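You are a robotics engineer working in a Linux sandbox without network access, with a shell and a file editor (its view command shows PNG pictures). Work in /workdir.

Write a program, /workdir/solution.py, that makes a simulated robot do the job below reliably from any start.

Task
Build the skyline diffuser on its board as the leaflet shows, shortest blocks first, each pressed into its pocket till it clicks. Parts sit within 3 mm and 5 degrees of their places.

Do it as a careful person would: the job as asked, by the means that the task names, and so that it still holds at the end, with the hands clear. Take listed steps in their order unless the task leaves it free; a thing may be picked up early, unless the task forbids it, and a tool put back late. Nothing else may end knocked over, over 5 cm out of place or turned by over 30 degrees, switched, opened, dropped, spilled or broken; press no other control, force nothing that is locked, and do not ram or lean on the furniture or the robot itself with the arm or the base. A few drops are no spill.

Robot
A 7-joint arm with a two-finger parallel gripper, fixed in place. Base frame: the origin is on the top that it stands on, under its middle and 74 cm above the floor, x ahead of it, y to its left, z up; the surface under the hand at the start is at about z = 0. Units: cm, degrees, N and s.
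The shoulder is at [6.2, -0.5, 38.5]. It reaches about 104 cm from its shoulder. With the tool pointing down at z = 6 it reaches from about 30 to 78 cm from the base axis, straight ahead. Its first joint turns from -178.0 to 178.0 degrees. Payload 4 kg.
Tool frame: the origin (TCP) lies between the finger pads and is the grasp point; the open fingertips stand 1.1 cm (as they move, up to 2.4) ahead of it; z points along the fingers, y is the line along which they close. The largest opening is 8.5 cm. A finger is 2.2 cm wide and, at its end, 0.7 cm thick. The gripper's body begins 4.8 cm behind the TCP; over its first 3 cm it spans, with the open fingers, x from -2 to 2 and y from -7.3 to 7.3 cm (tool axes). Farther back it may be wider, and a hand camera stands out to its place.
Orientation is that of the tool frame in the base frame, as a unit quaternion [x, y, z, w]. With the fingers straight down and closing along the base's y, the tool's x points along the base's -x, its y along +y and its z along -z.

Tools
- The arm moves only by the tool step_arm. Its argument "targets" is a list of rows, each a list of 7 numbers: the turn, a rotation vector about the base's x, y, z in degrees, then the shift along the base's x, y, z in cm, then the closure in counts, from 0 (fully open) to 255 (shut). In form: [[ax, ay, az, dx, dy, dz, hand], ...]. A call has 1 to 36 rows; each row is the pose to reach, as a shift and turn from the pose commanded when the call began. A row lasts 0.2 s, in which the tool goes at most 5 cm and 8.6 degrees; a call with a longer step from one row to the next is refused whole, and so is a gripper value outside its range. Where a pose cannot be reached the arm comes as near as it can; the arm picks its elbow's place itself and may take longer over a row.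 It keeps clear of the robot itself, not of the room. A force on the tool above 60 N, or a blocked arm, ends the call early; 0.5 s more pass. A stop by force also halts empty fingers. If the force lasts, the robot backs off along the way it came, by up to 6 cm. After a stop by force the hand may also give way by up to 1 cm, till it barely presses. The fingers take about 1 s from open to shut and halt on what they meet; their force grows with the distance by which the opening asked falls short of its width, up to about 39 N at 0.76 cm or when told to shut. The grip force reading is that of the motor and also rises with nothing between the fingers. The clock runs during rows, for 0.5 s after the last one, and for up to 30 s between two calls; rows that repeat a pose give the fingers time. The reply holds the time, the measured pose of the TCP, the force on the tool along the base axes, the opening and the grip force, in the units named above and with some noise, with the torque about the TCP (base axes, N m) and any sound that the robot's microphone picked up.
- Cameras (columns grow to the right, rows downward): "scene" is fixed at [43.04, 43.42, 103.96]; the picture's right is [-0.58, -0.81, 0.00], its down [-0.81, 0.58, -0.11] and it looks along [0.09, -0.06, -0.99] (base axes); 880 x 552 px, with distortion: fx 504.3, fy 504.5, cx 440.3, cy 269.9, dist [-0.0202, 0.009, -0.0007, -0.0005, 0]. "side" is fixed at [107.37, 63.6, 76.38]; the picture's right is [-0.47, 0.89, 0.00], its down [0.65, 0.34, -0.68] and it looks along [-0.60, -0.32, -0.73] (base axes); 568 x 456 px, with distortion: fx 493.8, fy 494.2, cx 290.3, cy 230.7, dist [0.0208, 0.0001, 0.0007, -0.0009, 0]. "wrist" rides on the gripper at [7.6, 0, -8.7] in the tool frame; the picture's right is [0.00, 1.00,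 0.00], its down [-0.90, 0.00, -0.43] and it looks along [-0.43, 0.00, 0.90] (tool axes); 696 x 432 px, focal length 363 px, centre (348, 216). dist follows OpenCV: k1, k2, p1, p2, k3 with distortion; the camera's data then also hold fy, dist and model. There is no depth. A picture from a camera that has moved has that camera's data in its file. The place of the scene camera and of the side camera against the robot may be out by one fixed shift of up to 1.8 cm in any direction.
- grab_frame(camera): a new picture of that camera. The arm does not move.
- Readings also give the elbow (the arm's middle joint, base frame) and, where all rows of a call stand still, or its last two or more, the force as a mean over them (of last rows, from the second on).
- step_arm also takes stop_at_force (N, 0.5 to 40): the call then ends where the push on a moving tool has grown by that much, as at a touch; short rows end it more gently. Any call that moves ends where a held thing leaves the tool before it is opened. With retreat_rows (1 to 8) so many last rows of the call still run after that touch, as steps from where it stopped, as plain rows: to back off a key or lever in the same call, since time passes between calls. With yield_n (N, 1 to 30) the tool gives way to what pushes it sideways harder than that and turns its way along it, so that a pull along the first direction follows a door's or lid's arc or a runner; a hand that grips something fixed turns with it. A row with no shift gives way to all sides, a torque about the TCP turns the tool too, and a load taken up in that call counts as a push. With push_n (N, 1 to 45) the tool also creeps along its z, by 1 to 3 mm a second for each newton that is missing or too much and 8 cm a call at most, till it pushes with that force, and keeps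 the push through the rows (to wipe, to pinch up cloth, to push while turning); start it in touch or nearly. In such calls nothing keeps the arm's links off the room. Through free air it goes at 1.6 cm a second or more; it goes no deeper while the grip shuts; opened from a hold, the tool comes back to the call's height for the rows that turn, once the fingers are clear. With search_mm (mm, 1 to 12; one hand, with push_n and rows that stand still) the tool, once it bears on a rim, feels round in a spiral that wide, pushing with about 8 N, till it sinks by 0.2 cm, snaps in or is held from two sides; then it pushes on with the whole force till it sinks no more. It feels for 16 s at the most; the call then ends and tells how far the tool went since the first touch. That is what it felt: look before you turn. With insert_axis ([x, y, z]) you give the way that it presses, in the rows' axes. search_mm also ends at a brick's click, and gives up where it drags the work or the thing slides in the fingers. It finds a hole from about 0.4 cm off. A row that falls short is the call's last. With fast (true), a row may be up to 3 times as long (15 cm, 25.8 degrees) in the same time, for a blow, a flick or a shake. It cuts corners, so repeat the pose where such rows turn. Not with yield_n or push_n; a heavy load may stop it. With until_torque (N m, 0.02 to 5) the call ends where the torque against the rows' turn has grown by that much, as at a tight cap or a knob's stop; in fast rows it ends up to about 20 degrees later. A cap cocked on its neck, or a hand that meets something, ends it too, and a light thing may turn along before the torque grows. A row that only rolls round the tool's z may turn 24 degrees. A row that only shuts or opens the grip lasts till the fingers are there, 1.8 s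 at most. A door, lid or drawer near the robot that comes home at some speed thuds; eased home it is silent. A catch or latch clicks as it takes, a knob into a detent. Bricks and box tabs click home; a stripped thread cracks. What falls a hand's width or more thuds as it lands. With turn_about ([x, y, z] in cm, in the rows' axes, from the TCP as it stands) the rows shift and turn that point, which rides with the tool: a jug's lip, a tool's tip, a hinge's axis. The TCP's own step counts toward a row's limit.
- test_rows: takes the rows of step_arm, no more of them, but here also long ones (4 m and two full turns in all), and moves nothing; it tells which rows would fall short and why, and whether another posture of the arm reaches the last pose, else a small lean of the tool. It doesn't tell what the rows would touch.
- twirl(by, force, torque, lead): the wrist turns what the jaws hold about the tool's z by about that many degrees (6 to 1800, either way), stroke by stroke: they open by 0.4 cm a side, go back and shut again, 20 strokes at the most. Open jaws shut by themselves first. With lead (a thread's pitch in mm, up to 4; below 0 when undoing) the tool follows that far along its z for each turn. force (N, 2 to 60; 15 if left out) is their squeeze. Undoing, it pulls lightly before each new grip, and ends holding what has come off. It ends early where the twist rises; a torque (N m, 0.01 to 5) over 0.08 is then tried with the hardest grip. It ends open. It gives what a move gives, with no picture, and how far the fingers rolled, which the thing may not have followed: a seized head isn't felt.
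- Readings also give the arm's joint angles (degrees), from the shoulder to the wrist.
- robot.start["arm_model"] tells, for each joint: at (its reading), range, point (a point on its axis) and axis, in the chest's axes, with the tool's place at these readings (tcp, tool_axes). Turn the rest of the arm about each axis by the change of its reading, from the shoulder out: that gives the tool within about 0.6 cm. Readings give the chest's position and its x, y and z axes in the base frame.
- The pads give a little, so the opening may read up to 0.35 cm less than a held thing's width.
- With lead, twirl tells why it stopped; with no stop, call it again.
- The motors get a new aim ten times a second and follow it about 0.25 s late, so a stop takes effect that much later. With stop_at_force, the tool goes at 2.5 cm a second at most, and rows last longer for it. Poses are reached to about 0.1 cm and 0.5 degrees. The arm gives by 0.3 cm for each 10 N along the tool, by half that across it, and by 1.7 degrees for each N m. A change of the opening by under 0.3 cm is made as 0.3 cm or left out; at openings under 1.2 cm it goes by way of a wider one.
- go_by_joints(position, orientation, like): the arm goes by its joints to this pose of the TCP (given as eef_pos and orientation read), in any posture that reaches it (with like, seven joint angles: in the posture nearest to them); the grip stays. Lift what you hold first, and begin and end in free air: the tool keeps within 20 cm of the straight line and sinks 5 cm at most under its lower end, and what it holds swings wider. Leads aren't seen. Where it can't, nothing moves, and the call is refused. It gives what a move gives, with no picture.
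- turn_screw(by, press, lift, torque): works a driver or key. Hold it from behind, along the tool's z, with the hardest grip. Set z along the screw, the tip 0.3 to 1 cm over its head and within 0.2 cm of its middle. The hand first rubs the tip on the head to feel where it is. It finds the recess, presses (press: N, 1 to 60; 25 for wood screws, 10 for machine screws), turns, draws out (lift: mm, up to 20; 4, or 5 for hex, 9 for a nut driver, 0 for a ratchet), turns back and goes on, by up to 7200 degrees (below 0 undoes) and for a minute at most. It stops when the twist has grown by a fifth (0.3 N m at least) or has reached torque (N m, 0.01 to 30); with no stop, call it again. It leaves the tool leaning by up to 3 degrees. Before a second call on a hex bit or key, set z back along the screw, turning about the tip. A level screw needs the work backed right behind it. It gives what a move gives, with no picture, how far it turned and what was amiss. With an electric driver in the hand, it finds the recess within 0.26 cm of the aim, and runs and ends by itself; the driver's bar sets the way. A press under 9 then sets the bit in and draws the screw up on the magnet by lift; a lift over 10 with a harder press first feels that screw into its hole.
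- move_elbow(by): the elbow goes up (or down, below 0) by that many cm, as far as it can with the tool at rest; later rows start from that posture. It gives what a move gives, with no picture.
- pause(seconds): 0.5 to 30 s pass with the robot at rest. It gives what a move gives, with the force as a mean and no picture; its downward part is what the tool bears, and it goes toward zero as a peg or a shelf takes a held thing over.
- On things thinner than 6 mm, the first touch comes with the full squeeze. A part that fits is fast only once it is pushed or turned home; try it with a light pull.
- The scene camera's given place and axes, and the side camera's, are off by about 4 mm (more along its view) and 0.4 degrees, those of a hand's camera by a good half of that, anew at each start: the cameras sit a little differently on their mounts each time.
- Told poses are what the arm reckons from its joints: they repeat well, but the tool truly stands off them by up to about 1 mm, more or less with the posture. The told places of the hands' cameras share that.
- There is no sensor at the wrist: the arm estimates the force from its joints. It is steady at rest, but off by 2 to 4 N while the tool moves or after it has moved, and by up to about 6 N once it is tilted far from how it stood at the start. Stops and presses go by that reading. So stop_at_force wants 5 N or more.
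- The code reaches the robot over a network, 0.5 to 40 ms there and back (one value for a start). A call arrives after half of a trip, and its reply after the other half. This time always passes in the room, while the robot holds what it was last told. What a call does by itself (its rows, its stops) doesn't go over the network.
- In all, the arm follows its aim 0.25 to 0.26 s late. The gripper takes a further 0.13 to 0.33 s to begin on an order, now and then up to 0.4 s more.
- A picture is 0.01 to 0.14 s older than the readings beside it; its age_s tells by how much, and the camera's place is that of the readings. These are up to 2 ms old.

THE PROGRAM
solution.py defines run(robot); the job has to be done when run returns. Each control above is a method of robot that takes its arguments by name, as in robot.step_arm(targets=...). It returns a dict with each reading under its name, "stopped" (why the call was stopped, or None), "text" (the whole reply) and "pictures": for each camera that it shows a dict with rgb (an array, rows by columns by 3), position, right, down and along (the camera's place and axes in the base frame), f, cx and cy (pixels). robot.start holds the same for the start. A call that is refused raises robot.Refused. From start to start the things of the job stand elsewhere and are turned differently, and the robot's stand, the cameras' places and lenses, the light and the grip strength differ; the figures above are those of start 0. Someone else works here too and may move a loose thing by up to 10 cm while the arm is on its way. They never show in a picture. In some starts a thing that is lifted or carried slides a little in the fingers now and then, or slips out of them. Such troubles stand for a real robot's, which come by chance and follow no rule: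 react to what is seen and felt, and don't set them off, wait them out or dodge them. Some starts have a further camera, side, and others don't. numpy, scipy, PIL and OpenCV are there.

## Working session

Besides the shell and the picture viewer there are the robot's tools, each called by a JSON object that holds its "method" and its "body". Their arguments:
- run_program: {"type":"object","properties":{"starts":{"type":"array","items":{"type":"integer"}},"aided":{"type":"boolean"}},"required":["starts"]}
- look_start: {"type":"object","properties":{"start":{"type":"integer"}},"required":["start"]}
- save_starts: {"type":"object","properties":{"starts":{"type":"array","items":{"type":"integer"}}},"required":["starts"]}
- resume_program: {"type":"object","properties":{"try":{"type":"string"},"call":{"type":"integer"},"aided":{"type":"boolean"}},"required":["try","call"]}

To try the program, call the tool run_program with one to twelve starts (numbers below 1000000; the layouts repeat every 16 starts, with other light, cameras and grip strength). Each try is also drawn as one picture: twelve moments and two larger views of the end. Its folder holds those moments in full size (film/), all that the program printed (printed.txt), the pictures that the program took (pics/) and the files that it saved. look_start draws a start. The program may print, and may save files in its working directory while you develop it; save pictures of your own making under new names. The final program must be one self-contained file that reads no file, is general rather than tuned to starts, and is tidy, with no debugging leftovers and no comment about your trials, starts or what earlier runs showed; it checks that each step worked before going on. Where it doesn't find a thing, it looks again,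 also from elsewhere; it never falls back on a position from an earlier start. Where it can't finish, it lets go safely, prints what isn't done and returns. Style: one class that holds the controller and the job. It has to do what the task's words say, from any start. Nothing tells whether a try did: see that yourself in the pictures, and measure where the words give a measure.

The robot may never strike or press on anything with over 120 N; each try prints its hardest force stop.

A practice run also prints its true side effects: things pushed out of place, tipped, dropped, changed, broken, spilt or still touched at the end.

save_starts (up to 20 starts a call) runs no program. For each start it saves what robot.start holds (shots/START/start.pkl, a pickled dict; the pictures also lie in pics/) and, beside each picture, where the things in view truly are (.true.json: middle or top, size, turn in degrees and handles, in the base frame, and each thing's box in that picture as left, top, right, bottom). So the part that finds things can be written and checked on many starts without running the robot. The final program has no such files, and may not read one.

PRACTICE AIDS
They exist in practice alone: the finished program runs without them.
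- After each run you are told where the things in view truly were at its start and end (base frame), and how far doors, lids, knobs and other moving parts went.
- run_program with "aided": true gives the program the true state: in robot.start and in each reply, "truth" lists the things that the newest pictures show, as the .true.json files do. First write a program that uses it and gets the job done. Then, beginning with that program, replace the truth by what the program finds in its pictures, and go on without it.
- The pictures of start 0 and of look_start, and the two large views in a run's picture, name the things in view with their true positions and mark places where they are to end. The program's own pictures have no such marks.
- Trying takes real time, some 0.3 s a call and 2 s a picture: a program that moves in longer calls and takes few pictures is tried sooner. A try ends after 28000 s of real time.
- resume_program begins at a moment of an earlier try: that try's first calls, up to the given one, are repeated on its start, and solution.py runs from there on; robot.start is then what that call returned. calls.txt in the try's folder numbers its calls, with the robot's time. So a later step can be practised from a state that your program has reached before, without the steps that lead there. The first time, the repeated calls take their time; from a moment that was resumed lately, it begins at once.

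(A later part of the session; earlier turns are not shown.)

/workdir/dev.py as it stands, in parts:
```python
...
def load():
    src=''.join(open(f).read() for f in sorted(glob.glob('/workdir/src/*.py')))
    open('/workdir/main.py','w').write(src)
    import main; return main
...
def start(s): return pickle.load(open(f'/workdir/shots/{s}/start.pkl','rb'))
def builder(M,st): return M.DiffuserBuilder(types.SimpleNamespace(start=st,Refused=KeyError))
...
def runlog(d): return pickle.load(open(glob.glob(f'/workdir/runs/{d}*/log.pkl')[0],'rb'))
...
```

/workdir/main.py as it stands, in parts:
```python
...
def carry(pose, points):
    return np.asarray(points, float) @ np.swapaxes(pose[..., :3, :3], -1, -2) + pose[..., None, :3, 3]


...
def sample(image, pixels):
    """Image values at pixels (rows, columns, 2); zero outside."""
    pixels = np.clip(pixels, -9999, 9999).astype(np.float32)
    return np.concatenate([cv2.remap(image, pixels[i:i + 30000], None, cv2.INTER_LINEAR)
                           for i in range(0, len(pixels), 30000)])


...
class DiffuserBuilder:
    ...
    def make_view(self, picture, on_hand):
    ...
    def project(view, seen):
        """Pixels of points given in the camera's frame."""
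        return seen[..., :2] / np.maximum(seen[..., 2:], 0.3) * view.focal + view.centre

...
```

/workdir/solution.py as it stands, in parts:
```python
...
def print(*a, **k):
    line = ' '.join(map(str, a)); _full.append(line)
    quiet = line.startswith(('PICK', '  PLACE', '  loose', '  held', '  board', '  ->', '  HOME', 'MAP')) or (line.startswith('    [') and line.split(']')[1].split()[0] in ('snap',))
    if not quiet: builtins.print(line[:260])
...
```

```bash
cd /workdir; ls runs | tail -20; cat calls.py; cat summ.sh; cat ed.py; cat replay.py; cat mock.py
```

```text
006_start4
006_start7
007_start0
008_start13
009_start0
009_start13
010_start23
010_start31
011_start101
011_start106
011_start115
012_start209
012_start210
012_start212
012_start214
012_start216
012_start217
012_start219
012_start220
012_start222
from dev import *
from scipy.spatial.transform import Rotation as R
st,L=runlog(sys.argv[1]); last=st
for i,(n,kw,r) in enumerate(L):
    if any(a<=i+1<=b for a,b in eval(sys.argv[2])):
        if isinstance(r,str): print(i+1,n,'REFUSED',np.round(kw.get('like',0)))
        elif n=='grab_frame': print(i+1,n)
        else:
            t=kw.get('targets'); o={k:v for k,v in kw.items() if k not in('targets','position','orientation','like')}
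            print(i+1,n[:4],len(t) if t else '',np.round(t[-1],2)[3:] if t else '',o or '','->',r['eef_pos'],'d',np.subtract(r['eef_pos'],last['eef_pos']),(R.from_quat(r['orientation'])*R.from_quat(last['orientation']).inv()).as_rotvec(degrees=True).round(1),'F',r['contact_force'],r['ft_torque'],r['finger_gap'],(r['stopped'] or '')[:40],r.get('heard',''),np.round(r['joint angles']) if len(sys.argv)>3 else '')
    if n!='grab_frame' and not isinstance(r,str): last=r
#!/bin/bash
for d in runs/$1*; do echo "$d home $(grep -c HOME $d/full.txt) noclick $(grep -c 'NO CLICK' $d/full.txt) z: $(grep -- '->' $d/full.txt | awk '$NF>3.6{printf "%s ",$NF}')"; grep held $d/full.txt | python -c "
import sys,re
for l in sys.stdin:
    v=[float(x) for x in re.search(r'moved \[(.*?)\]',l).group(1).split()]
    if max(map(abs,v[:3]))>.5 or abs(v[3])>1 or float(l.split()[1].split('/')[0])<.75: print(l.rstrip())
"; grep -E "  (loose|board) 0\.[0-6]" $d/full.txt; done
def sub(path, old, new):
    s=open(path).read(); assert s.count(old)==1,(path,old[:50],s.count(old)); open(path,'w').write(s.replace(old,new))
def between(path, a, b, new):
    s=open(path).read(); i=s.index(a); j=s.index(b,i) if b else len(s); open(path,'w').write(s[:i]+new+s[j:])
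H,R,S,V,P,J=['/workdir/src/'+f for f in '1_head.py 2_robot.py 3_see.py 4_survey.py 5_plan.py 6_job.py'.split()]
"""Replays a logged run with its own solution.py; hooks can snapshot the state."""
from dev import *
import copy, io, contextlib
class Done(BaseException): pass
class Ref(Exception): pass
class Robot:
    Refused=Ref
    def __init__(s,run,upto=1e9):
        s.d=glob.glob(f'/workdir/runs/{run}*')[0]; s.start,s.L=runlog(run); s.i=0; s.k=0; s.upto=min(upto,len(s.L)); s.truth=s.start.get('truth')
        s.files=[f for f in sorted(glob.glob(s.d+'/pics/*.png'),key=lambda f:int(f.split('/')[-1].split('_')[0])) if not f.split('/')[-1].startswith('000')]
    def __getattr__(s,name):
        if name.startswith('__'): raise AttributeError(name)
        def call(**kw):
            if s.i>=s.upto: raise Done()
            n,k,r=s.L[s.i]; s.i+=1
            assert n==name,(s.i,n,name)
            if isinstance(r,str): raise Ref(r)
            if n=='grab_frame':
                r=dict(r); cam=kw['camera']; r['pictures']={cam:dict(r['pictures'][cam],rgb=cv2.imread(s.files[s.k])[:,:,::-1])}; s.k+=1; s.truth=r.get('truth')
            return r
        return call
def module(run):
    src=open(glob.glob(f'/workdir/runs/{run}*')[0]+'/solution.py').read().split('# ================================================================ development')[0]
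    m=types.ModuleType('old'); exec(src,m.__dict__); return m
def state(b):
    d={k:v for k,v in b.__dict__.items() if k not in('robot','doubtful')}
    d=copy.deepcopy(d); d['reading']={k:v for k,v in d['reading'].items() if k!='pictures'}; return d
def small(v): return types.SimpleNamespace(**dict(v.__dict__,paints=None,image=v.image.astype(np.float16)))
def big(v): return types.SimpleNamespace(**dict(v.__dict__,paints=None,image=v.image.astype(np.float32)))
def restore(M,d,st=None):
    b=builder(M,st or start(0)); b.__dict__.update(copy.deepcopy(d))
    for k in b.blocks:
        for n in ('ON_TABLE','ANY_WAY'):
            if np.array_equal(k.slack,getattr(M,n)): k.slack=getattr(M,n)
    return b
def snapshots(run,name,upto=1e9):
    """State and arguments at every call of a method."""
    m=module(run); r=Robot(run,upto); out=[]; f=getattr(m.DiffuserBuilder,name)
    def g(s,*a):
        aa=[small(x) if hasattr(x,'image') else [small(y) for y in x] if isinstance(x,list) and x and hasattr(x[0],'image') else copy.deepcopy(x) for x in a]
        out.append((run,r.i,state(s),aa,r.truth)); return f(s,*a)
    setattr(m.DiffuserBuilder,name,g)
    try:
        with contextlib.redirect_stdout(io.StringIO()): m.DiffuserBuilder(r).build()
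    except Done: pass
    return out
if __name__=='__main__':
    run,name=sys.argv[1:3]; S=snapshots(run,name,int(sys.argv[3]) if len(sys.argv)>3 else 1e9); print(run,len(S))
    import os; os.makedirs('snap',exist_ok=True); pickle.dump(S,open(f'snap/{run}_{name}.pkl','wb'))
from dev import *
M=load()
from scipy.spatial.transform import Rotation as Rot
from numpy.linalg import norm, inv
SH=pickle.load(open('sheets.pkl','rb')); SH[10]=(SH[10][0],SH[10][0]@M.shift(0,22,0))
ST={}
class Ref(Exception): pass
class Mock(M.DiffuserBuilder):
    def setq(s,q):
        T=s.forward(q[None])[0]; s.reading=dict(s.reading,**{'eef_pos':T[:3,3],'orientation':Rot.from_matrix(T[:3,:3]).as_quat(),'joint angles':q,'stopped':None})
        if s.held: s.held.pose=s.tool@inv(s.grip)
    def move(s,goal,guard=None):
        if guard in (6,7): goal=M.shift(0,0,.3)@goal
        o,r=M.difference(s.tool,goal); T=s.tool
        for f in np.linspace(0,1,6)[1:]:
            P=M.shift(*(T[:3,3]+f*o)); P[:3,:3]=Rot.from_rotvec(r*f,degrees=True).as_matrix()@T[:3,:3]
            q,fit=s.inverse(P[None],s.joints); s.setq(q[0]); a=s.agility(q)[0]
            if a<0.035 or (np.abs(q[0])>[175,126,175,145,175,117,175]).any(): s.notes.add(f'!q{q[0].round()}a{a:.3f}')
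        return True
    def follow(s,postures):
        s.pieces+=len(postures); s.top=max(s.top,s.forward(postures)[:,2,3].max())
        if len(postures)>1: s.out+=f'~{len(postures)}'
        s.setq(postures[-1])
    def set_gap(s,g): s.reading=dict(s.reading,finger_gap=3.7 if g==0 else g)
    def look(s,*a): return M.Record(hand=[])
    def check_loose(s,*a): pass
    def check_held(s,*a): pass
    def check_board(s,*a): pass
    def shows(s,*a): return True
    def press(s,f): s.clicked=True
    def survey(s):
        n=len(s.overview([(21, -3), (-21, -3), (0, -3)]))
        if n<3: s.notes.add(f'views{n}')
    def choose_drag(s,k):
        t,w=super().choose_drag(k); s.out+=f' DRAG{k.colour[0]}{tl(t)}:{norm(w):.0f}'; k.pose=M.shift(*w)@k.pose; return t,w
    def take(s,k,g): s.out+=f' {k.colour[0]}{tl(k.pose@g)}'; super().take(k,g)
    def insert(s,c,q): s.out+=f'>{tl(s.grip)}'; super().insert(c,q)
    def put_down(s,p,v): s.out+=f'>T{"u" if p[2,2]>.5 else "l"}{tl(p@s.grip)}'; super().put_down(p,v)
def make(s,seed=0,extra=0):
    if s not in ST: ST[s]=start(s)
    st=ST[s]; rng=np.random.default_rng(seed*100+s)
    b=Mock(types.SimpleNamespace(start=st,Refused=Ref)); b.out=''; b.notes=set(); b.pieces=0; b.top=0
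    b.board=M.Record(pose=SH[s][0]); b.sheet=M.Record(pose=SH[s][1])
    b.colours={(i,j):{'R':'red','Y':'yellow','K':'black','T':'teal'}[c] for i,r in enumerate('RYKT TK-R KYRY YRTK'.split()) for j,c in enumerate(r) if c!='-'}
    TT=truth0(s)[1:]
    for t in sorted(TT,key=lambda t:t['tilt']):
        col,P=true_poses(M,t); others=b.room_boxes()+b.loose_boxes()+[b.board_box()]
        cl=M.clearance(np.array(P),M.DiffuserBuilder.block_boxes(col,np.eye(4)),others)
        P=[p for p,c in zip(P,cl) if c>min(0,cl.max()-.01)]
        b.blocks.append(M.Record(colour=col,pose=P[rng.integers(len(P))],state='loose',cell=None,slack=M.ON_TABLE,moves=0))
    b.table_points+=[k.pose[:2,3] for k in b.blocks]
    for k in rng.permutation(15)[:extra]:
        k=b.blocks[k]
        for _ in range(200):
            g=b.resting_poses(k.colour)[rng.choice(3,p=[.15,.15,.7])]; f=rng.uniform(0,.8)
            xy=(1-f)*k.pose[:2,3]+f*b.board.pose[:2,3]+rng.normal(size=2)*3
            p=M.shift(*xy,0)@M.turn('z',rng.uniform(0,360))@g[0]
            if M.clearance(p[None],b.block_boxes(k.colour,np.eye(4)),b.room_boxes()+b.loose_boxes(k)+[b.board_box()])[0]>0: k.pose=p; break
    b.setq(np.array([b.bearing(b.board.pose[:3,3]),16,0,100,0,43,0.]))
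    return b
if __name__=='__main__':
    import io,contextlib
    extra=int(sys.argv[1]); 
    for seed in eval(sys.argv[2]):
      for s in (eval(sys.argv[3]) if len(sys.argv)>3 else range(16)):
        b=make(s,seed,extra); t=time.time(); f=io.StringIO()
        with contextlib.redirect_stdout(f): b.work(); b.withdraw()
        msgs=f.getvalue().splitlines()
        print(s,seed,len(b.in_state('seated')),f'{time.time()-t:.0f}s',b.out.replace('0>0','')[:330],list(b.notes)[:3] or '',(len(msgs),set(msgs)) if msgs else '',flush=True)
```

```bash
cd /workdir; ./summ.sh 012; grep -v -E "^  (loose|board|held|->)" runs/012_start214/full.txt | cut -c1-200 | head -70; python calls.py 012_start214 '[(280,330)]' q
```

```text
runs/012_start209 home 15 noclick 0 z: 4.04 3.98 4.07 
runs/012_start210 home 15 noclick 0 z: 
  held 1.00/70 moved [ 0.1   0.03  0.37 -3.93] err [-0.2  -0.17 -0.03] tilt 3.9/3
  held 0.61/86 moved [-0.32  0.05  2.13  4.57] err [-0.36  0.24 -0.46] tilt 4.6/2
  held 0.97/80 moved [ 0.53  0.06 -0.26 -5.93] err [-0.2   0.01 -0.12] tilt 5.7/6
runs/012_start212 home 15 noclick 0 z: 4.04 3.95 
  loose 0.60/42 err [ 0.1  -0.06 -0.05] tilt 0.0/0
runs/012_start214 home 6 noclick 0 z: 4.06 
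runs/012_start216 home 15 noclick 0 z: 3.97 4.02 3.93 
runs/012_start217 home 15 noclick 0 z: 
runs/012_start219 home 15 noclick 0 z: 4.01 
runs/012_start220 home 15 noclick 0 z: 4.04 
  held 0.43/55 moved [-0.12  0.16  0.02 -0.  ] err [-0.16  0.19 -0.09] tilt 0.1/0
  held 0.96/112 moved [-0.01 -0.09  0.36 -3.38] err [-0.23 -0.07 -0.03] tilt 3.7/4
runs/012_start222 home 15 noclick 0 z: 4.05 3.94 
  held 0.95/45 moved [-0.12 -0.01  0.27 -5.67] err [-0.08  0.28 -0.36] tilt 5.6/1
  held 0.94/44 moved [ 0.11  0.04 -0.2   5.3 ] err [-0.08  0.11 -0.23] tilt 4.8/6
  loose 0.63/42 err [-0.16 -0.09 -0.06] tilt 0.0/0
BOARD [56.01 -6.1 ] [ 0.09  0.39 -0.05 -0.03  0.11  0.22] 1.0 6 t 43.5
MAP rybttb-rbyryyrtb [ 59.06 -28.71] 6
INSPECT teal [ 30.91 -10.82   3.55] 0 29
STOCK 15 views 9 cpu 10 [('t', [27.7, -7.8, 1.9], -0.0)] t 84.2
PICK ('yellow', array([48.8,  9.1]), 'tilt', 0, 'lean', 0) cpu 0.2 [29] t 84.2
  PLACE (2, 3) cpu 0.0
    [58]  snap F=[-3.1, 0.5, 32.5]  z=9.19
  HOME (2, 3)
PICK ('yellow', array([ 71.87, -15.  ]), 'tilt', 0, 'lean', 0) cpu 0.1 [60] t 133.6
  PLACE (0, 1) cpu 0.0
    [92]  snap F=[-2.7, 0.6, 27.6]  z=9.2
  HOME (0, 1)
PICK ('yellow', array([75.44,  7.  ]), 'tilt', 0, 'lean', 0) cpu 0.0 [94] t 192.3
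  PLACE (2, 1) cpu 0.0
    [126]  snap F=[-4.3, -0.2, 27.7]  z=9.2
  HOME (2, 1)
PICK ('yellow', array([29.83,  1.04]), 'tilt', 37, 'lean', 38) cpu 0.3 [128] t 250.5
  PLACE (array([53.04,  9.81,  0.  ]), np.float64(1.0)) cpu 0.4
PICK ('yellow', array([53.04,  9.81]), 'tilt', 0, 'lean', 0) cpu 0.0 [156] t 307.0
  PLACE (3, 0) cpu 0.0
    [183]  snap F=[-3.7, 0.4, 27.2]  z=9.19
  HOME (3, 0)
PICK ('teal', array([ 40.32, -19.41]), 'tilt', 0, 'lean', 0) cpu 0.1 [185] t 356.9
  PLACE (3, 2) cpu 0.0
    [217]  snap F=[-1.3, 0.2, 29.1]  z=11.69
  HOME (3, 2)
PICK ('teal', array([73.13, -0.15]), 'tilt', 15, 'lean', 15) cpu 0.1 [219] t 410.7
  PLACE (0, 3) cpu 0.0
    [248]  snap F=[-3.6, 1.3, 31.3]  z=11.69
  HOME (0, 3)
PICK None cpu 0.0 [250] t 456.2
PICK ('black', array([ 30.9 , -19.32]), 'tilt', 0, 'lean', 0) cpu 1.0 [250] t 456.2
  PLACE (array([71.53,  0.85,  0.  ]), np.float64(1.0)) cpu 0.7
PICK ('teal', array([27.66, -7.84]), 'tilt', 30, 'lean', 60) cpu 1.0 [273] t 492.6
  PLACE (array([52.96,  9.76,  0.  ]), np.float64(1.0)) cpu 1.1
    [291] the held thing left the tool; the commanded pose is now the measured one thud F=[0.0, -0.1, -1.2]  z=20.39
Looking again: the teal block slipped out of the fingers.
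STOCK 15 views 3 cpu 4 [('t', [51.4, 10.6, 1.9], 0.0)] t 549.0
PICK ('teal', array([51.42, 10.59]), 'tilt', 60, 'lean', 30) cpu 1.6 [307] t 549.0
  PLACE (array([41.09,  9.04,  0.  ]), np.float64(1.0)) cpu 1.1
    [323] the held thing left the tool; the commanded pose is now the measured one thud, thud F=[-0.3, 0.3, 0.6]  z=20.2
Looking again: the teal block slipped out of the fingers.
END t 602.4 calls 334 seated 6
280 grab_frame
281 step 2 [-0.12  0.02  0.03 93.  ]  -> [30.5, -11.87, 7.66] d [-0.23  0.03  0.05] [-0.2  0.5  0. ] F [0.5, 1.4, 0.7] [-0.3, 0.03, 0.05] 5.39   [-35.  52.   1. 112. -13.  46.  -6.]
282 step 2 [ 0.11 -0.01 -0.02 93.  ]  -> [30.7, -11.91, 7.64] d [ 0.2  -0.04 -0.02] [ 0.1 -0.4  0.1] F [-0.7, 0.5, 1.3] [-0.39, -0.03, -0.11] 5.39   [-36.  52.   0. 112. -13.  46.  -6.]
283 step 11 [-0.09  0.03 -4.6  93.  ] {'stop_at_force': 9.0} -> [30.57, -11.8, 2.99] d [-0.13  0.11 -4.65] [ 0.1  0.4 -0.5] F [0.4, -0.7, 2.2] [-0.09, -0.02, -0.09] 5.39   [-36.  58.   0. 111. -14.  41.  -5.]
284 step 2 [ 0.04 -0.08  0.05 93.  ]  -> [30.61, -11.89, 3.09] d [ 0.04 -0.09  0.1 ] [-0.  -0.1  0.5] F [-0.1, 0.7, 1.2] [-0.17, 0.19, -0.01] 5.39   [-36.  58.   0. 111. -14.  41.  -5.]
285 step 2 [ 0.    0.01 -0.05 93.  ]  -> [30.6, -11.9, 3.1] d [-0.01 -0.01  0.01] [ 0.1 -0.4  0.1] F [1.3, 1.7, 1.7] [-0.37, 0.2, 0.01] 5.39   [-36.  58.   0. 111. -14.  40.  -5.]
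286 step 3 [  0.   0.   0. 255.]  -> [30.61, -11.9, 3.1] d [0.01 0.   0.  ] [0. 0. 0.] F [1.4, 1.6, 1.9] [-0.36, 0.21, 0.03] 3.81   [-36.  58.   0. 111. -14.  40.  -5.]
287 step 3 [  0.   0.   3. 255.]  -> [30.64, -11.92, 6.05] d [ 0.03 -0.02  2.95] [0. 0. 0.] F [0.4, 0.6, 0.5] [0.06, 0.03, -0.18] 3.81   [-36.  54.   0. 112. -13.  44.  -5.]
288 step 6 [  0.     0.    12.48 255.  ]  -> [30.65, -11.92, 18.52] d [ 0.01  0.   12.47] [0. 0. 0.] F [0.0, 0.3, 0.2] [-0.18, 0.08, -0.15] 3.81   [-36.  37.   1. 112. -11.  61. -10.]
289 step 3 [  0.     0.     3.01 255.  ]  -> [30.62, -11.93, 21.51] d [-0.03 -0.01  2.99] [0. 0. 0.] F [-0.8, 1.3, 0.7] [-0.39, -0.09, -0.08] 3.81   [-35.  33.   1. 110. -10.  65. -10.]
290 go_b    -> [41.87, -0.27, 21.0] d [11.25 11.66 -0.51] [-25.2 -44.8  23.1] F [-0.3, -0.2, -0.2] [-0.04, -0.1, -0.21] 3.81   [  0.  17.   1. 141. -18.  -0.  -8.]
291 go_b    -> [52.1, 10.15, 20.39] d [10.23 10.42 -0.61] [-25.3 -30.5  -8.6] F [0.0, -0.1, -1.2] [0.01, -0.03, -0.4] 0.0 the held thing left the tool; the comman thud [ 46.  46.   2. 130. -78. -57.   4.]
292 step 4 [  0.   0.   6. 255.]  -> [52.1, 10.17, 26.31] d [0.   0.02 5.92] [0. 0. 0.] F [-0.5, 0.5, -1.7] [-0.16, -0.19, -0.54] 0.0   [ 47.  36.   2. 129. -84. -55.  17.]
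293 step 3 [0. 0. 0. 1.]  -> [52.08, 10.19, 26.39] d [-0.02  0.02  0.08] [0. 0. 0.] F [-1.5, 0.3, -0.7] [0.02, -0.11, -0.4] 8.5   [ 47.  36.   2. 129. -84. -55.  17.]
294 go_b    -> [53.11, 13.93, 24.65] d [ 1.03  3.74 -1.74] [ 6.6  7.5 14.3] F [0.4, -0.6, -1.6] [0.02, -0.17, -0.44] 8.5   [ 40.  31.   2. 132. -66. -40.  16.]
295 go_b    -> [50.45, 16.12, 23.16] d [-2.66  2.19 -1.49] [ 2.4  9.3 13.7] F [-0.7, 1.0, -0.9] [-0.13, -0.11, -0.32] 8.5   [ 33.  26.   2. 135. -48. -25.  15.]
296 go_b    -> [44.86, 15.54, 21.85] d [-5.59 -0.58 -1.31] [-1.3  9.6 12.5] F [-0.4, 0.4, -1.8] [0.03, 0.07, -0.26] 8.5   [ 26.  21.   1. 138. -30. -10.  13.]
297 go_b    -> [45.17, 12.86, 25.16] d [ 0.31 -2.68  3.31] [1.6 8.3 1.6] F [1.3, 0.6, -0.7] [-0.22, 0.23, -0.18] 8.5   [ 15.  15.   0. 130. -18.  13.  11.]
298 go_b    -> [43.52, 5.99, 29.58] d [-1.65 -6.87  4.42] [-2.9  7.9 -0.8] F [0.5, 0.6, -0.6] [-0.08, 0.14, -0.32] 8.5   [  5.   9.   1. 122. -10.  36.  12.]
299 go_b    -> [38.84, -3.55, 35.39] d [-4.68 -9.54  5.81] [-6.5  8.5 -4.5] F [-0.2, -0.2, -0.1] [-0.08, 0.2, -0.39] 8.5   [  0.   3.   7. 114.  -1.  58.  11.]
300 step 2 [0.01 0.01 0.02 1.  ]  -> [38.84, -3.56, 35.41] d [ 0.   -0.01  0.02] [-0.7  0.4 -0.6] F [0.0, 1.7, 0.1] [-0.38, 0.17, -0.38] 8.5   [  1.   3.   7. 114.   0.  58.   9.]
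301 grab_frame
302 go_b    -> [71.35, -0.26, 35.21] d [32.51  3.3  -0.2 ] [ -0.9 -15.1   7.3] F [-0.9, 0.2, -1.0] [-0.14, -0.16, -0.12] 8.5   [-0. 36.  0. 70.  1. 55. 10.]
303 step 2 [-0.   -0.03  0.05  1.  ]  -> [71.38, -0.33, 35.31] d [ 0.03 -0.07  0.1 ] [-0.1  0.   0.3] F [-1.2, 1.0, -1.1] [-0.1, -0.19, -0.27] 8.5   [-0. 36. -0. 70.  0. 55. 11.]
304 grab_frame
305 go_b    -> [50.4, -1.33, 35.25] d [-20.98  -1.    -0.06] [-0.2 -0.2 -2.2] F [0.2, 0.7, -0.8] [-0.14, 0.01, -0.35] 8.5   [ -2.   9.  -0. 111.   2.  40.   9.]
306 step 2 [ 0.05 -0.02 -0.01  1.  ]  -> [50.49, -1.36, 35.23] d [ 0.09 -0.03 -0.02] [ 0.5  0.1 -0. ] F [-0.4, 0.2, -0.9] [-0.07, -0.06, -0.25] 8.5   [ -2.   9.  -0. 111.   0.  40.  10.]
307 grab_frame
308 step 3 [ 0.  0.  0. 93.]  -> [50.49, -1.36, 35.24] d [0.   0.   0.01] [0. 0. 0.] F [-0.5, 0.3, -1.0] [-0.07, -0.1, -0.25] 5.39   [ -2.   9.  -0. 111.   1.  40.  10.]
309 go_b    -> [49.04, 4.4, 26.97] d [-1.45  5.76 -8.27] [ 11.4 -23.9 -22.1] F [0.7, 0.3, -1.3] [-0.05, 0.18, -0.39] 5.39   [ 16.  16.   1. 144. -31. -25.   2.]
310 go_b    -> [46.73, 13.32, 14.5] d [ -2.31   8.92 -12.47] [-14.7 -12.7 -17.8] F [-0.4, 0.2, -1.3] [0.0, -0.04, -0.43] 5.39   [ 58.  57.   2. 129. -84. -59.  -7.]
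311 step 2 [ 0.    0.02 -0.03 93.  ]  -> [46.72, 13.33, 14.49] d [-0.01  0.01 -0.01] [0. 0. 0.] F [-0.4, 0.3, -1.3] [0.0, -0.03, -0.44] 5.39   [ 58.  57.   2. 129. -84. -59.  -7.]
312 grab_frame
313 step 16 [-0.16  0.04 -7.2  93.  ] {'stop_at_force': 9.0} -> [46.58, 13.41, 7.24] d [-0.14  0.08 -7.25] [0. 0. 0.] F [-1.9, 0.5, -0.7] [-0.17, -0.25, -0.35] 5.39   [ 58.  69.   2. 124. -80. -60. -16.]
314 grab_frame
315 step 2 [-0.01 -0.05  0.03 93.  ]  -> [46.56, 13.33, 7.31] d [-0.02 -0.08  0.07] [-0.3  0.2 -0.5] F [-1.0, -0.7, -1.8] [-0.12, -0.11, -0.46] 5.39   [ 58.  69.   2. 124. -81. -59. -15.]
316 step 2 [ 0.01  0.03 -0.04 93.  ]  -> [46.55, 13.36, 7.24] d [-0.01  0.03 -0.07] [-0.1 -0.   0.6] F [-1.6, -0.6, -1.6] [-0.08, -0.24, -0.32] 5.39   [ 58.  69.   1. 124. -80. -60. -15.]
317 step 11 [ 0.02 -0.   -4.7  93.  ] {'stop_at_force': 9.0} -> [46.56, 13.39, 2.53] d [ 0.01  0.03 -4.71] [ 0.5 -0.2 -0.2] F [-0.8, -0.3, -1.6] [-0.04, -0.28, -0.27] 5.39   [ 58.  77.   2. 120. -78. -60. -20.]
318 step 3 [  0.   0.   0. 255.]  -> [46.56, 13.39, 2.57] d [0.   0.   0.04] [-0.  -0.1 -0.3] F [-0.8, -0.8, -1.2] [0.04, -0.38, -0.25] 3.81   [ 58.  77.   2. 120. -79. -60. -19.]
319 step 3 [  0.   0.   3. 255.]  -> [46.59, 13.37, 5.53] d [ 0.03 -0.02  2.96] [ 0.1 -0.   0.1] F [-1.6, 0.0, -2.3] [-0.1, -0.28, -0.4] 3.81   [ 58.  72.   2. 122. -80. -60. -17.]
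320 step 7 [  0.     0.    12.53 255.  ]  -> [46.56, 13.4, 18.07] d [-0.03  0.03 12.54] [-0.1  0.  -0.1] F [-0.8, 0.0, -2.4] [-0.13, -0.25, -0.47] 3.81   [ 58.  51.   2. 130. -87. -59.  -2.]
321 go_b    -> [45.4, 12.47, 18.76] d [-1.16 -0.93  0.69] [17.  19.1  9.3] F [0.0, 1.0, -1.7] [0.09, -0.13, -0.39] 3.81   [ 39.  30.   3. 139. -64. -29.   4.]
322 go_b    -> [44.26, 11.61, 19.4] d [-1.14 -0.86  0.64] [ 8.4 13.8 13.9] F [0.0, 0.7, -0.4] [-0.26, 0.08, -0.31] 3.81   [ 16.  23.  -0. 135. -42.  -0.  12.]
323 go_b    -> [42.83, 10.53, 20.2] d [-1.43 -1.08  0.8 ] [-5.5 16.7 30.9] F [-0.3, 0.3, 0.6] [0.06, 0.22, -0.12] 0.0 the held thing left the tool; the comman thud, thud [ 11.  26.   0. 118. -11.  35.  16.]
324 step 4 [  0.   0.   6. 255.]  -> [42.79, 10.54, 26.16] d [-0.04  0.01  5.96] [0. 0. 0.] F [0.3, 0.8, -0.6] [-0.11, -0.04, -0.25] 0.0   [ 11.  19.   1. 113. -10.  46.  13.]
325 step 3 [0. 0. 0. 1.]  -> [42.79, 10.54, 26.17] d [0.   0.   0.01] [0. 0. 0.] F [0.3, 0.8, -0.8] [-0.11, -0.04, -0.28] 8.43   [ 11.  19.   1. 113. -10.  46.  13.]
326 go_b    -> [38.46, -6.54, 35.43] d [ -4.33 -17.08   9.26] [ -5.   -2.2 -38.5] F [-0.6, 0.8, -0.1] [-0.23, 0.08, -0.17] 8.43   [ -9.   3.   3. 114.  -1.  58.  -8.]
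327 step 2 [ 0.    0.03 -0.    1.  ]  -> [38.49, -6.49, 35.42] d [ 0.03  0.05 -0.01] [-0.5 -0.  -0. ] F [-1.0, 0.8, 0.7] [-0.24, -0.06, -0.19] 8.43   [ -9.   3.   3. 114.  -0.  58.  -9.]
328 grab_frame
329 go_b    -> [71.35, -3.31, 35.22] d [32.86  3.18 -0.2 ] [ -1.2 -14.6   7. ] F [-1.1, -0.8, 0.5] [0.0, -0.22, -0.1] 8.43   [ -3.  36.   1.  70.  -2.  55. -10.]
330 step 2 [-0.02 -0.    0.01  1.  ]  -> [71.33, -3.31, 35.25] d [-0.02  0.    0.03] [ 0.1 -0.1  0. ] F [-1.1, -0.6, 0.4] [-0.02, -0.21, -0.13] 8.43   [ -3.  36.   1.  70.  -2.  55. -10.]Traceback (most recent call last):
  File "<string>", line 4, in <module>
    v=[float(x) for x in re.search(r'moved \[(.*?)\]',l).group(1).split()]
                         ^^^^^^^^^^^^^^^^^^^^^^^^^^^^^^^^^^^^^
AttributeError: 'NoneType' object has no attribute 'group'
Traceback (most recent call last):
  File "<string>", line 4, in <module>
    v=[float(x) for x in re.search(r'moved \[(.*?)\]',l).group(1).split()]
                         ^^^^^^^^^^^^^^^^^^^^^^^^^^^^^^^^^^^^^
AttributeError: 'NoneType' object has no attribute 'group'
Traceback (most recent call last):
  File "<string>", line 4, in <module>
    v=[float(x) for x in re.search(r'moved \[(.*?)\]',l).group(1).split()]
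                         ^^^^^^^^^^^^^^^^^^^^^^^^^^^^^^^^^^^^^
AttributeError: 'NoneType' object has no attribute 'group'
Traceback (most recent call last):
  File "<string>", line 4, in <module>
    v=[float(x) for x in re.search(r'moved \[(.*?)\]',l).group(1).split()]
                         ^^^^^^^^^^^^^^^^^^^^^^^^^^^^^^^^^^^^^
AttributeError: 'NoneType' object has no attribute 'group'
Traceback (most recent call last):
  File "<string>", line 4, in <module>
    v=[float(x) for x in re.search(r'moved \[(.*?)\]',l).group(1).split()]
                         ^^^^^^^^^^^^^^^^^^^^^^^^^^^^^^^^^^^^^
AttributeError: 'NoneType' object has no attribute 'group'
```

View /workdir/runs/012_start214/film.png

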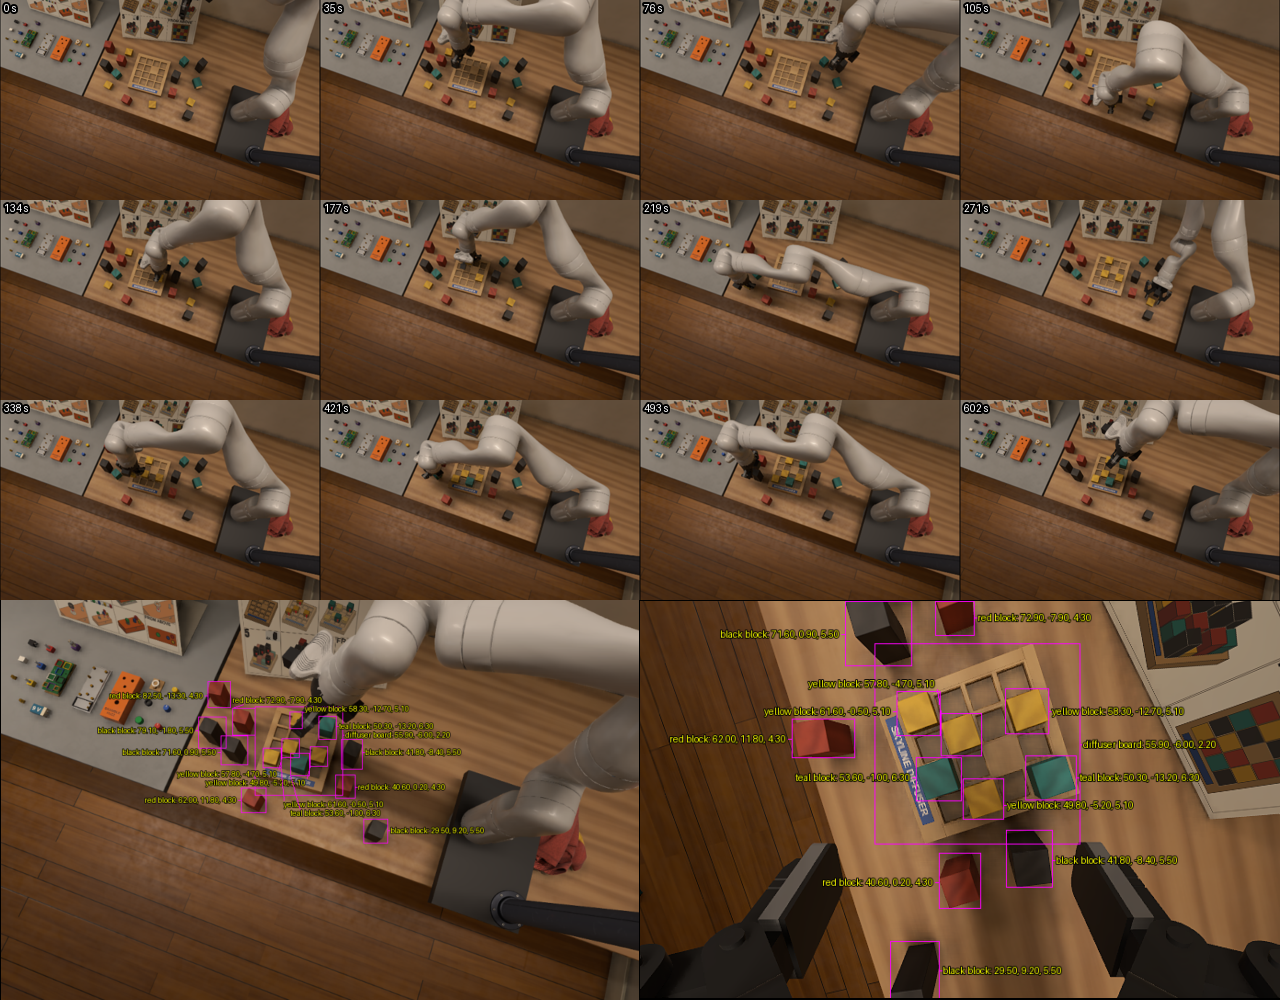

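```bash
cd /workdir; cat dev.py; cat > t23.py <<'E'
from dev import *
M=load()
SH=pickle.load(open('sheets.pkl','rb'))
ims=[]
for s in range(16):
    st=start(s); b=builder(M,st); v=b.make_view(st['pictures']['scene'],False)
    xs,ys=np.meshgrid(np.arange(-60,60,0.3),np.arange(45,-45,-0.3))
    P=M.carry(SH[s][0],np.stack([xs,ys,0*xs],-1).reshape(-1,3))
    px=b.project(v,M.carry(np.linalg.inv(v.told),P)).reshape(xs.shape+(2,))
    im=np.clip(M.sample(v.image,px)*1.25,0,255).astype(np.uint8).copy()
    for y in (-20,-30): cv2.line(im,(0,int((45-y)/.3)),(12,int((45-y)/.3)),(255,255,0),1); cv2.line(im,(194,int((45-y)/.3)),(206,int((45-y)/.3)),(255,255,0),1)
    cv2.putText(im,str(s),(5,18),0,.6,(255,255,255),2); ims.append(im)
G=np.vstack([np.hstack(ims[i*4:i*4+4]) for i in range(4)]); cv2.imwrite('v/tables.png',G[:,:,::-1])
E
python t23.py
for d in runs/01[012]*; do grep -H -A3 "left the tool" $d/full.txt | grep -E "left the|STOCK|INSPECT" | cut -c1-220; done
```

```text
import pickle, json, glob, sys, time, types, importlib.util, numpy as np, cv2
np.set_printoptions(suppress=True,precision=2,linewidth=170)
def load():
    src=''.join(open(f).read() for f in sorted(glob.glob('/workdir/src/*.py')))
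    open('/workdir/main.py','w').write(src)
    import main; return main
def truth0(s): return json.load(open(f'/workdir/shots/{s%16}/pics/000_scene.true.json'))['things']
def start(s): return pickle.load(open(f'/workdir/shots/{s}/start.pkl','rb'))
def builder(M,st): return M.DiffuserBuilder(types.SimpleNamespace(start=st,Refused=KeyError))
def logviews(b,path):
    V=[]
    for d in pickle.load(open(path,'rb')):
        if d['cam']=='wrist': b.reading=d['move']; V.append(b.make_view(d['pic'],True))
    return V
def yaw(T): return np.degrees(np.arctan2(T[1,0],T[0,0]))
def compare(M,b,T):
    out=[]
    for k in b.blocks:
        c=M.carry(k.pose,[(0,0,M.HEIGHT[k.colour]/2)])[0]
        t=min([t for t in T if k.colour in t['name']],key=lambda t:np.linalg.norm(c-t['centre']))
        e=np.linalg.norm(c-t['centre']); tilt=np.degrees(np.arccos(np.clip(k.pose[2,2],-1,1)))
        dy=(yaw(k.pose)-t['yaw']+45)%90-45 if tilt<45 else (np.degrees(np.arctan2(k.pose[1,2],k.pose[0,2]))-t['yaw']+45)%90-45
        out.append((k.colour,e,dy,tilt-t['tilt']))
    return out
def draw(M,b,view,fits=(),k=1,gamma=0.8):
    im=cv2.resize((255*(np.clip(view.image,0,255)[:,:,::-1]/255)**gamma).astype(np.uint8),None,fx=k,fy=k,interpolation=cv2.INTER_CUBIC)
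    for f in fits:
        for m in getattr(f,'matches',[]):
            if m.view is view:
                px=b.project(view,M.carry(np.linalg.inv(b.eye(view))@f.pose,m.points))
                for p,t,w in zip(px,m.target,m.weight):
                    cv2.circle(im,tuple(int(v) for v in (p+.5)*k),1,(0,255,0) if w>.5 else (255,0,255),-1)
                    if w>.5 and np.linalg.norm(p-t)>1.3: cv2.line(im,tuple(int(v) for v in (p+.5)*k),tuple(int(v) for v in (t+.5)*k),(0,0,255))
    return im
def tile(ims,n,path='/workdir/v/a.png'):
    ims=list(ims)
    while len(ims)%n: ims.append(np.zeros_like(ims[0]))
    cv2.imwrite(path,np.vstack([np.hstack(ims[i:i+n]) for i in range(0,len(ims),n)]))
def prepared(M,s):
    b=builder(M,start(s)); V=logviews(b,f'/workdir/runs/006_start{s}/log.pkl')
    b.board=M.Record(pose=b.spot_board(V[:3]).pose)
    b.set_board(b.fit_board(V[:3],calibrate=True).pose)
    b.set_board(b.fit_board(V,reaches=(0.8,0.5,0.3,0.2,0.15),calibrate=True).pose); b.measure_wood(V)
    return b,V
def rectify(M,b,v,P,xs,ys,res=0.1):
    X=np.arange(*xs,res); Y=np.arange(ys[1],ys[0],-res)
    g=M.grid(Y,X,[0])[:,[1,0,2]]
    px=b.project(v,M.carry(np.linalg.inv(b.eye(v))@P,g)).reshape(len(Y),len(X),2)
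    return np.ascontiguousarray(np.clip(M.sample(np.array(v.image),px)[:,:,::-1]*1.2,0,255).astype(np.uint8))
def true_poses(M,t):
    col=t['name'].split()[0]; h=M.HEIGHT[col]; c=t['centre']
    if t['tilt']<45: return col,[M.shift(c[0],c[1],c[2]-h/2 if c[2]-h/2>0.2 else 0)@M.turn('z',t['yaw'])]
    return col,[M.shift(c[0],c[1],1.9)@M.turn('z',t['yaw']+k*90)@M.turn('y',90)@M.shift(0,0,-h/2) for k in range(4)]
def tl(T): return round(np.degrees(np.arccos(np.clip(-T[2,2],-1,1))))
def plan_through(M,b):
    out=''
    for _ in range(30):
        col=b.colour_in_turn()
        if not col: break
        t=time.time(); B=[k for k in b.in_state('loose') if k.colour==col]
        ch=b.choose_pick(B) or b.choose_pick([o for k in B for o in b.blocks_in_way(k)])
        if not ch: return out+f' STUCK {col} {[(k.pose[:2,3].round(),k.pose[:3,2].round(1)) for k in B]}'
        k,g=ch; out+=f' {k.colour[0]}{tl(k.pose@g)}'; b.held,b.grip,k.state=k,g,'held'
        pose,cell=b.choose_place(); b.held=None
        if cell: k.state='seated'; k.cell=cell; k.pose=b.seat(cell); out+=f'>{tl(g)}'
        else: k.state='loose'; k.pose=pose; k.moves+=1; out+=f'>T{"u" if pose[2,2]>.5 else "l"}{tl(pose@g)}'
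        if time.time()-t>2: out+=f'({time.time()-t:.0f}s)'
    return out
def runlog(d): return pickle.load(open(glob.glob(f'/workdir/runs/{d}*/log.pkl')[0],'rb'))
def runviews(b,run,lo=0,hi=1e9):
    """call index (1-based in log) -> view"""
    st,L=runlog(run); d=glob.glob(f'/workdir/runs/{run}*')[0]; files=sorted(glob.glob(d+'/pics/*.png'),key=lambda f:int(f.split('/')[-1].split('_')[0])); files=[f for f in files if not f.split('/')[-1].startswith('000')]
    out={}; last=st; k=0; keep=b.reading
    for i,(n,kw,r) in enumerate(L):
        if isinstance(r,str): continue
        if n=='grab_frame':
            f=files[k]; k+=1
            if lo<=i+1<=hi:
                cam=kw['camera']; p=dict(r['pictures'][cam]); p['rgb']=cv2.imread(f)[:,:,::-1]; b.reading=last
                out[i+1]=b.make_view(p,cam=='wrist'); out[i+1].reading=last; out[i+1].truth=r.get('truth')
        else: last=r
    b.reading=keep
    return out
def runprep(M,run):
    st,L=runlog(run); b=builder(M,st); V=list(runviews(b,run,0,40).values())[:6]
    b.board=M.Record(pose=b.spot_board(V[:3]).pose)
    b.set_board(b.fit_board(V[:3],calibrate=True).pose)
    b.set_board(b.fit_board(V,reaches=(0.8,0.5,0.3,0.2,0.15),calibrate=True).pose); b.measure_wood(V)
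    return b,V
runs/012_start209/full.txt:    [102] stopped in row 5: the held thing left the tool; the commanded pose is now the measured one  F=[-2.3, -1.4, 0.0]  z=16.43
runs/012_start209/full.txt-STOCK 15 views 3 cpu 4 [('r', [52.2, -65.8, 1.9], -0.0)] t 198.1
runs/012_start209/full.txt:    [199] the held thing left the tool; the commanded pose is now the measured one  F=[-2.4, -0.4, -0.2]  z=17.7
runs/012_start209/full.txt-STOCK 15 views 3 cpu 5 [('r', [52.2, -65.8, 1.9], -0.0)] t 363.9
runs/012_start209/full.txt:    [357] stopped in row 3: the held thing left the tool; the commanded pose is now the measured one  F=[0.6, 0.0, -0.3]  z=11.26
runs/012_start209/full.txt-STOCK 15 views 3 cpu 2 [('r', [52.2, -65.8, 1.9], -0.0)] t 608.1
runs/012_start209/full.txt:    [526] the held thing left the tool; the commanded pose is now the measured one  F=[-2.6, -1.7, -0.7]  z=24.96
runs/012_start209/full.txt-STOCK 15 views 3 cpu 1 [('b', [76.9, -55.5, 1.9], 0.0)] t 890.3
runs/012_start210/full.txt:    [304] stopped in row 3: the held thing left the tool; the commanded pose is now the measured one  F=[2.7, 0.5, -0.5]  z=11.64
runs/012_start210/full.txt-INSPECT black [34.86 30.57  6.47] 0 324
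runs/012_start210/full.txt-STOCK 15 views 6 cpu 7 [('b', [25.9, 26.0, 1.9], 0.0), ('r', [60.8, 48.5, 1.9], 0.0)] t 577.5
runs/012_start214/full.txt:    [291] the held thing left the tool; the commanded pose is now the measured one thud F=[0.0, -0.1, -1.2]  z=20.39
runs/012_start214/full.txt-STOCK 15 views 3 cpu 4 [('t', [51.4, 10.6, 1.9], 0.0)] t 549.0
runs/012_start214/full.txt:    [323] the held thing left the tool; the commanded pose is now the measured one thud, thud F=[-0.3, 0.3, 0.6]  z=20.2
runs/012_start217/full.txt:    [431] stopped in row 3: the held thing left the tool; the commanded pose is now the measured one  F=[0.0, -0.6, 1.4]  z=13.7
runs/012_start217/full.txt-STOCK 15 views 3 cpu 1 [] t 723.9
runs/012_start220/full.txt:    [499] stopped in row 4: the held thing left the tool; the commanded pose is now the measured one  F=[-1.5, 1.6, -0.4]  z=20.82
runs/012_start220/full.txt-INSPECT black [36.71 10.44  6.07] 0 519
runs/012_start220/full.txt-STOCK 15 views 6 cpu 3 [('b', [39.3, 10.8, 1.9], 0.0)] t 865.0grep: runs/010_start23/full.txt: No such file or directory
grep: runs/010_start31/full.txt: No such file or directory
```

View /workdir/v/tables.png

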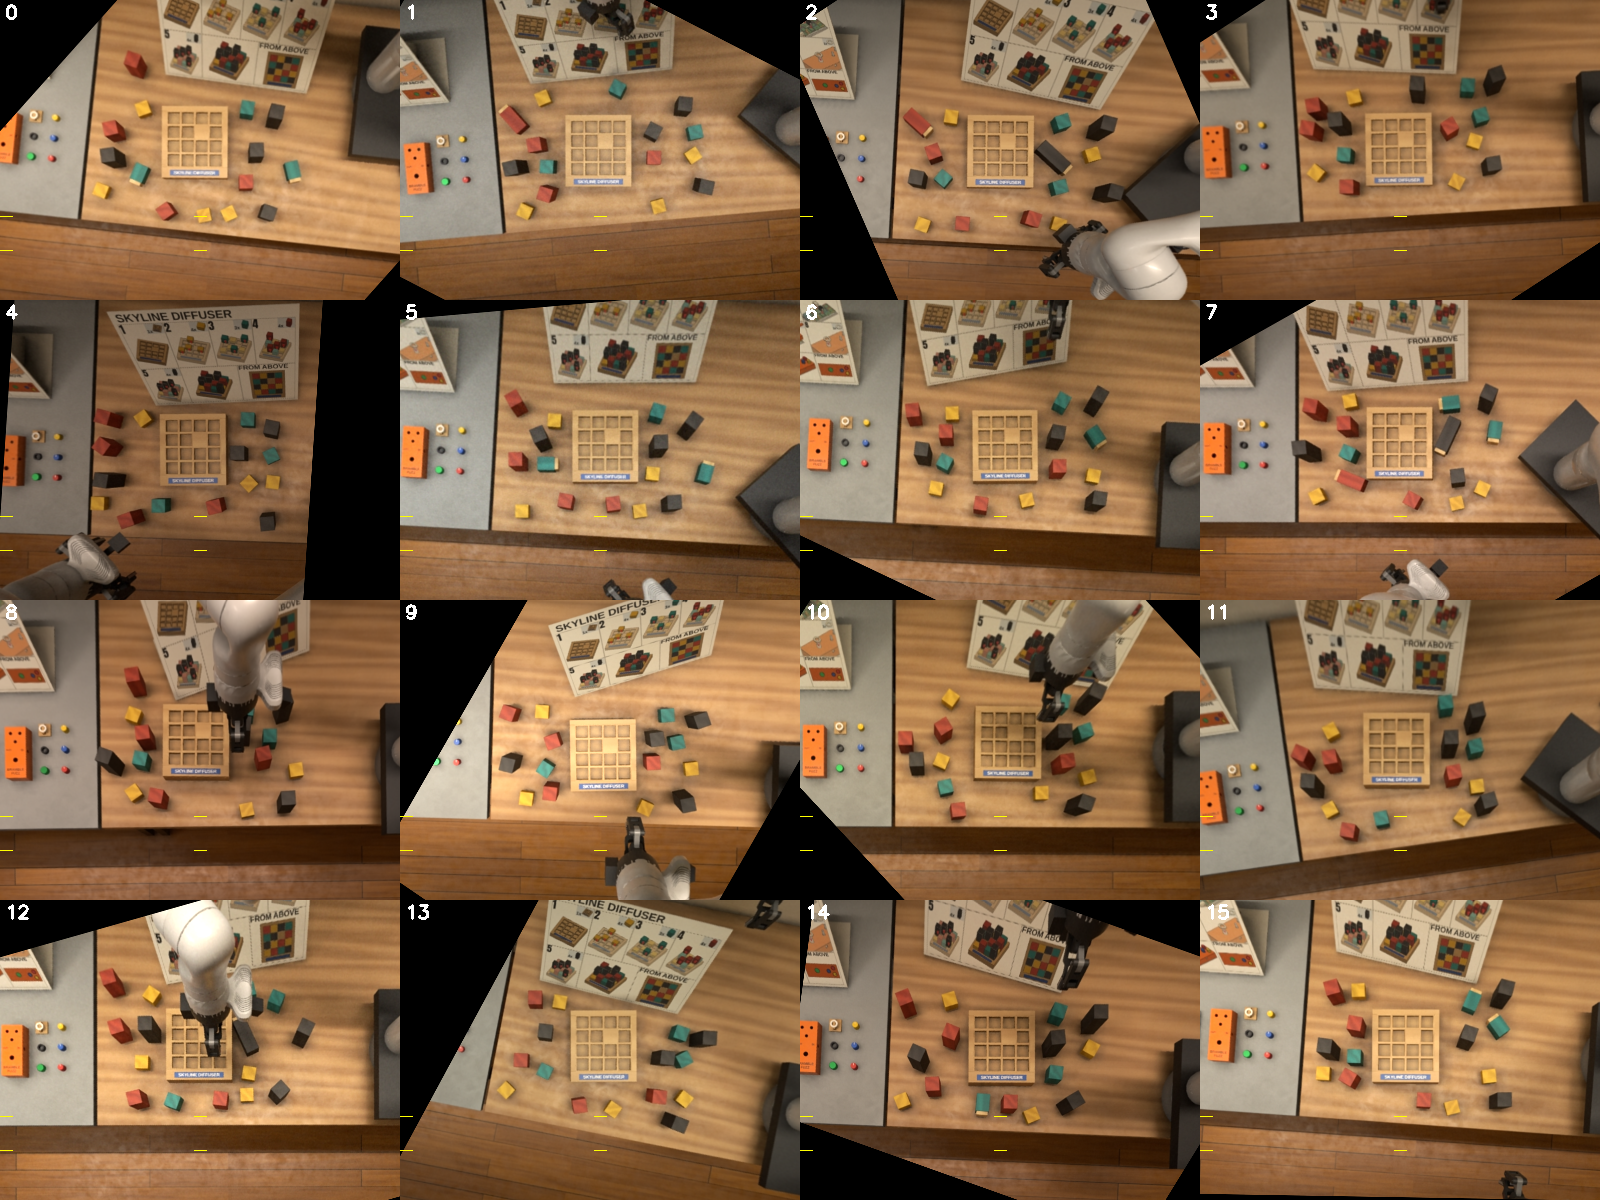

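```bash
cd /workdir; cat > t24.py <<'E'
from dev import *
import os
for d in sorted(glob.glob('runs/01[12]_*')):
    run=os.path.basename(d); st,L=runlog(run); last={}; hand=None; out=[]; seen={}
    for i,(n,kw,r) in enumerate(L):
        if isinstance(r,str): continue
        if n!='grab_frame': hand=r; continue
        for t in r.get('truth') or []:
            key=t.get('id') or t['name']
            seen.setdefault(t['name'],[])
        if i<40: continue
    print(run,[l.strip()[:90] for l in open(d+'/full.txt') if 'Looking' in l and 'slipped' not in l])
st,L=runlog('012_start216'); print(L[7][2].keys() if not isinstance(L[7][2],str) else '')
for n,kw,r in L:
    if n=='grab_frame': print(r['truth'][1]); break
E
python t24.py; for s in 216 222; do grep -B4 -A4 "Looking" runs/012_start$s/full.txt | cut -c1-170; done
```

```text
011_start101 []
011_start106 []
011_start115 []
012_start209 []
012_start210 []
012_start212 []
012_start214 []
012_start216 ['Looking again: the teal block or a neighbour is not where it was.']
012_start217 []
012_start219 []
012_start220 []
012_start222 ['Looking again: the teal block or a neighbour is not where it was.']
dict_keys(['stopped', 'text', 'taken', 'truth', 'pictures'])
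{'name': 'yellow block', 'centre': [49.0, 13.2, 1.8], 'size': [3.8, 3.8, 3.5], 'yaw': -78.0, 'tilt': 0, 'foot_top_z': [0.0, 3.5]}
    [146]  snap F=[-3.5, 2.4, 21.8]  z=9.2
  HOME (3, 0)
PICK ('teal', array([ 48.37, -14.43]), 'tilt', 8, 'lean', 8) cpu 0.1 [148] t 259.3
  loose 1.00/78 err [-0.05  0.07 -0.02] tilt 0.0/0
Looking again: the teal block or a neighbour is not where it was.
STOCK 15 views 4 cpu 5 [] t 287.2
PICK ('teal', array([ 47.15, -20.4 ]), 'tilt', 0, 'lean', 0) cpu 0.1 [166] t 287.2
  loose 0.98/87 err [-0.21  0.01 -0.01] tilt 0.0/0
  loose 0.98/176 err [-0.22  0.01 -0.05] tilt 0.0/0
    [152]  snap F=[-4.7, -0.1, 29.0]  z=9.1
  HOME (2, 1)
PICK ('teal', array([44.  , -3.87]), 'tilt', 0, 'lean', 0) cpu 0.1 [154] t 293.5
  loose 0.90/78 err [-0.03  0.12 -0.03] tilt 0.0/0
Looking again: the teal block or a neighbour is not where it was.
INSPECT black [57.2  -2.7   8.57] 0 181
STOCK 15 views 7 cpu 10 [('t', [64.0, 8.5, 2.0], 0.0)] t 353.0
PICK ('teal', array([45.91,  5.1 ]), 'tilt', 0, 'lean', 0) cpu 0.1 [181] t 353.0
  loose 0.96/87 err [-0.16  0.14  0.04] tilt 0.0/0
```

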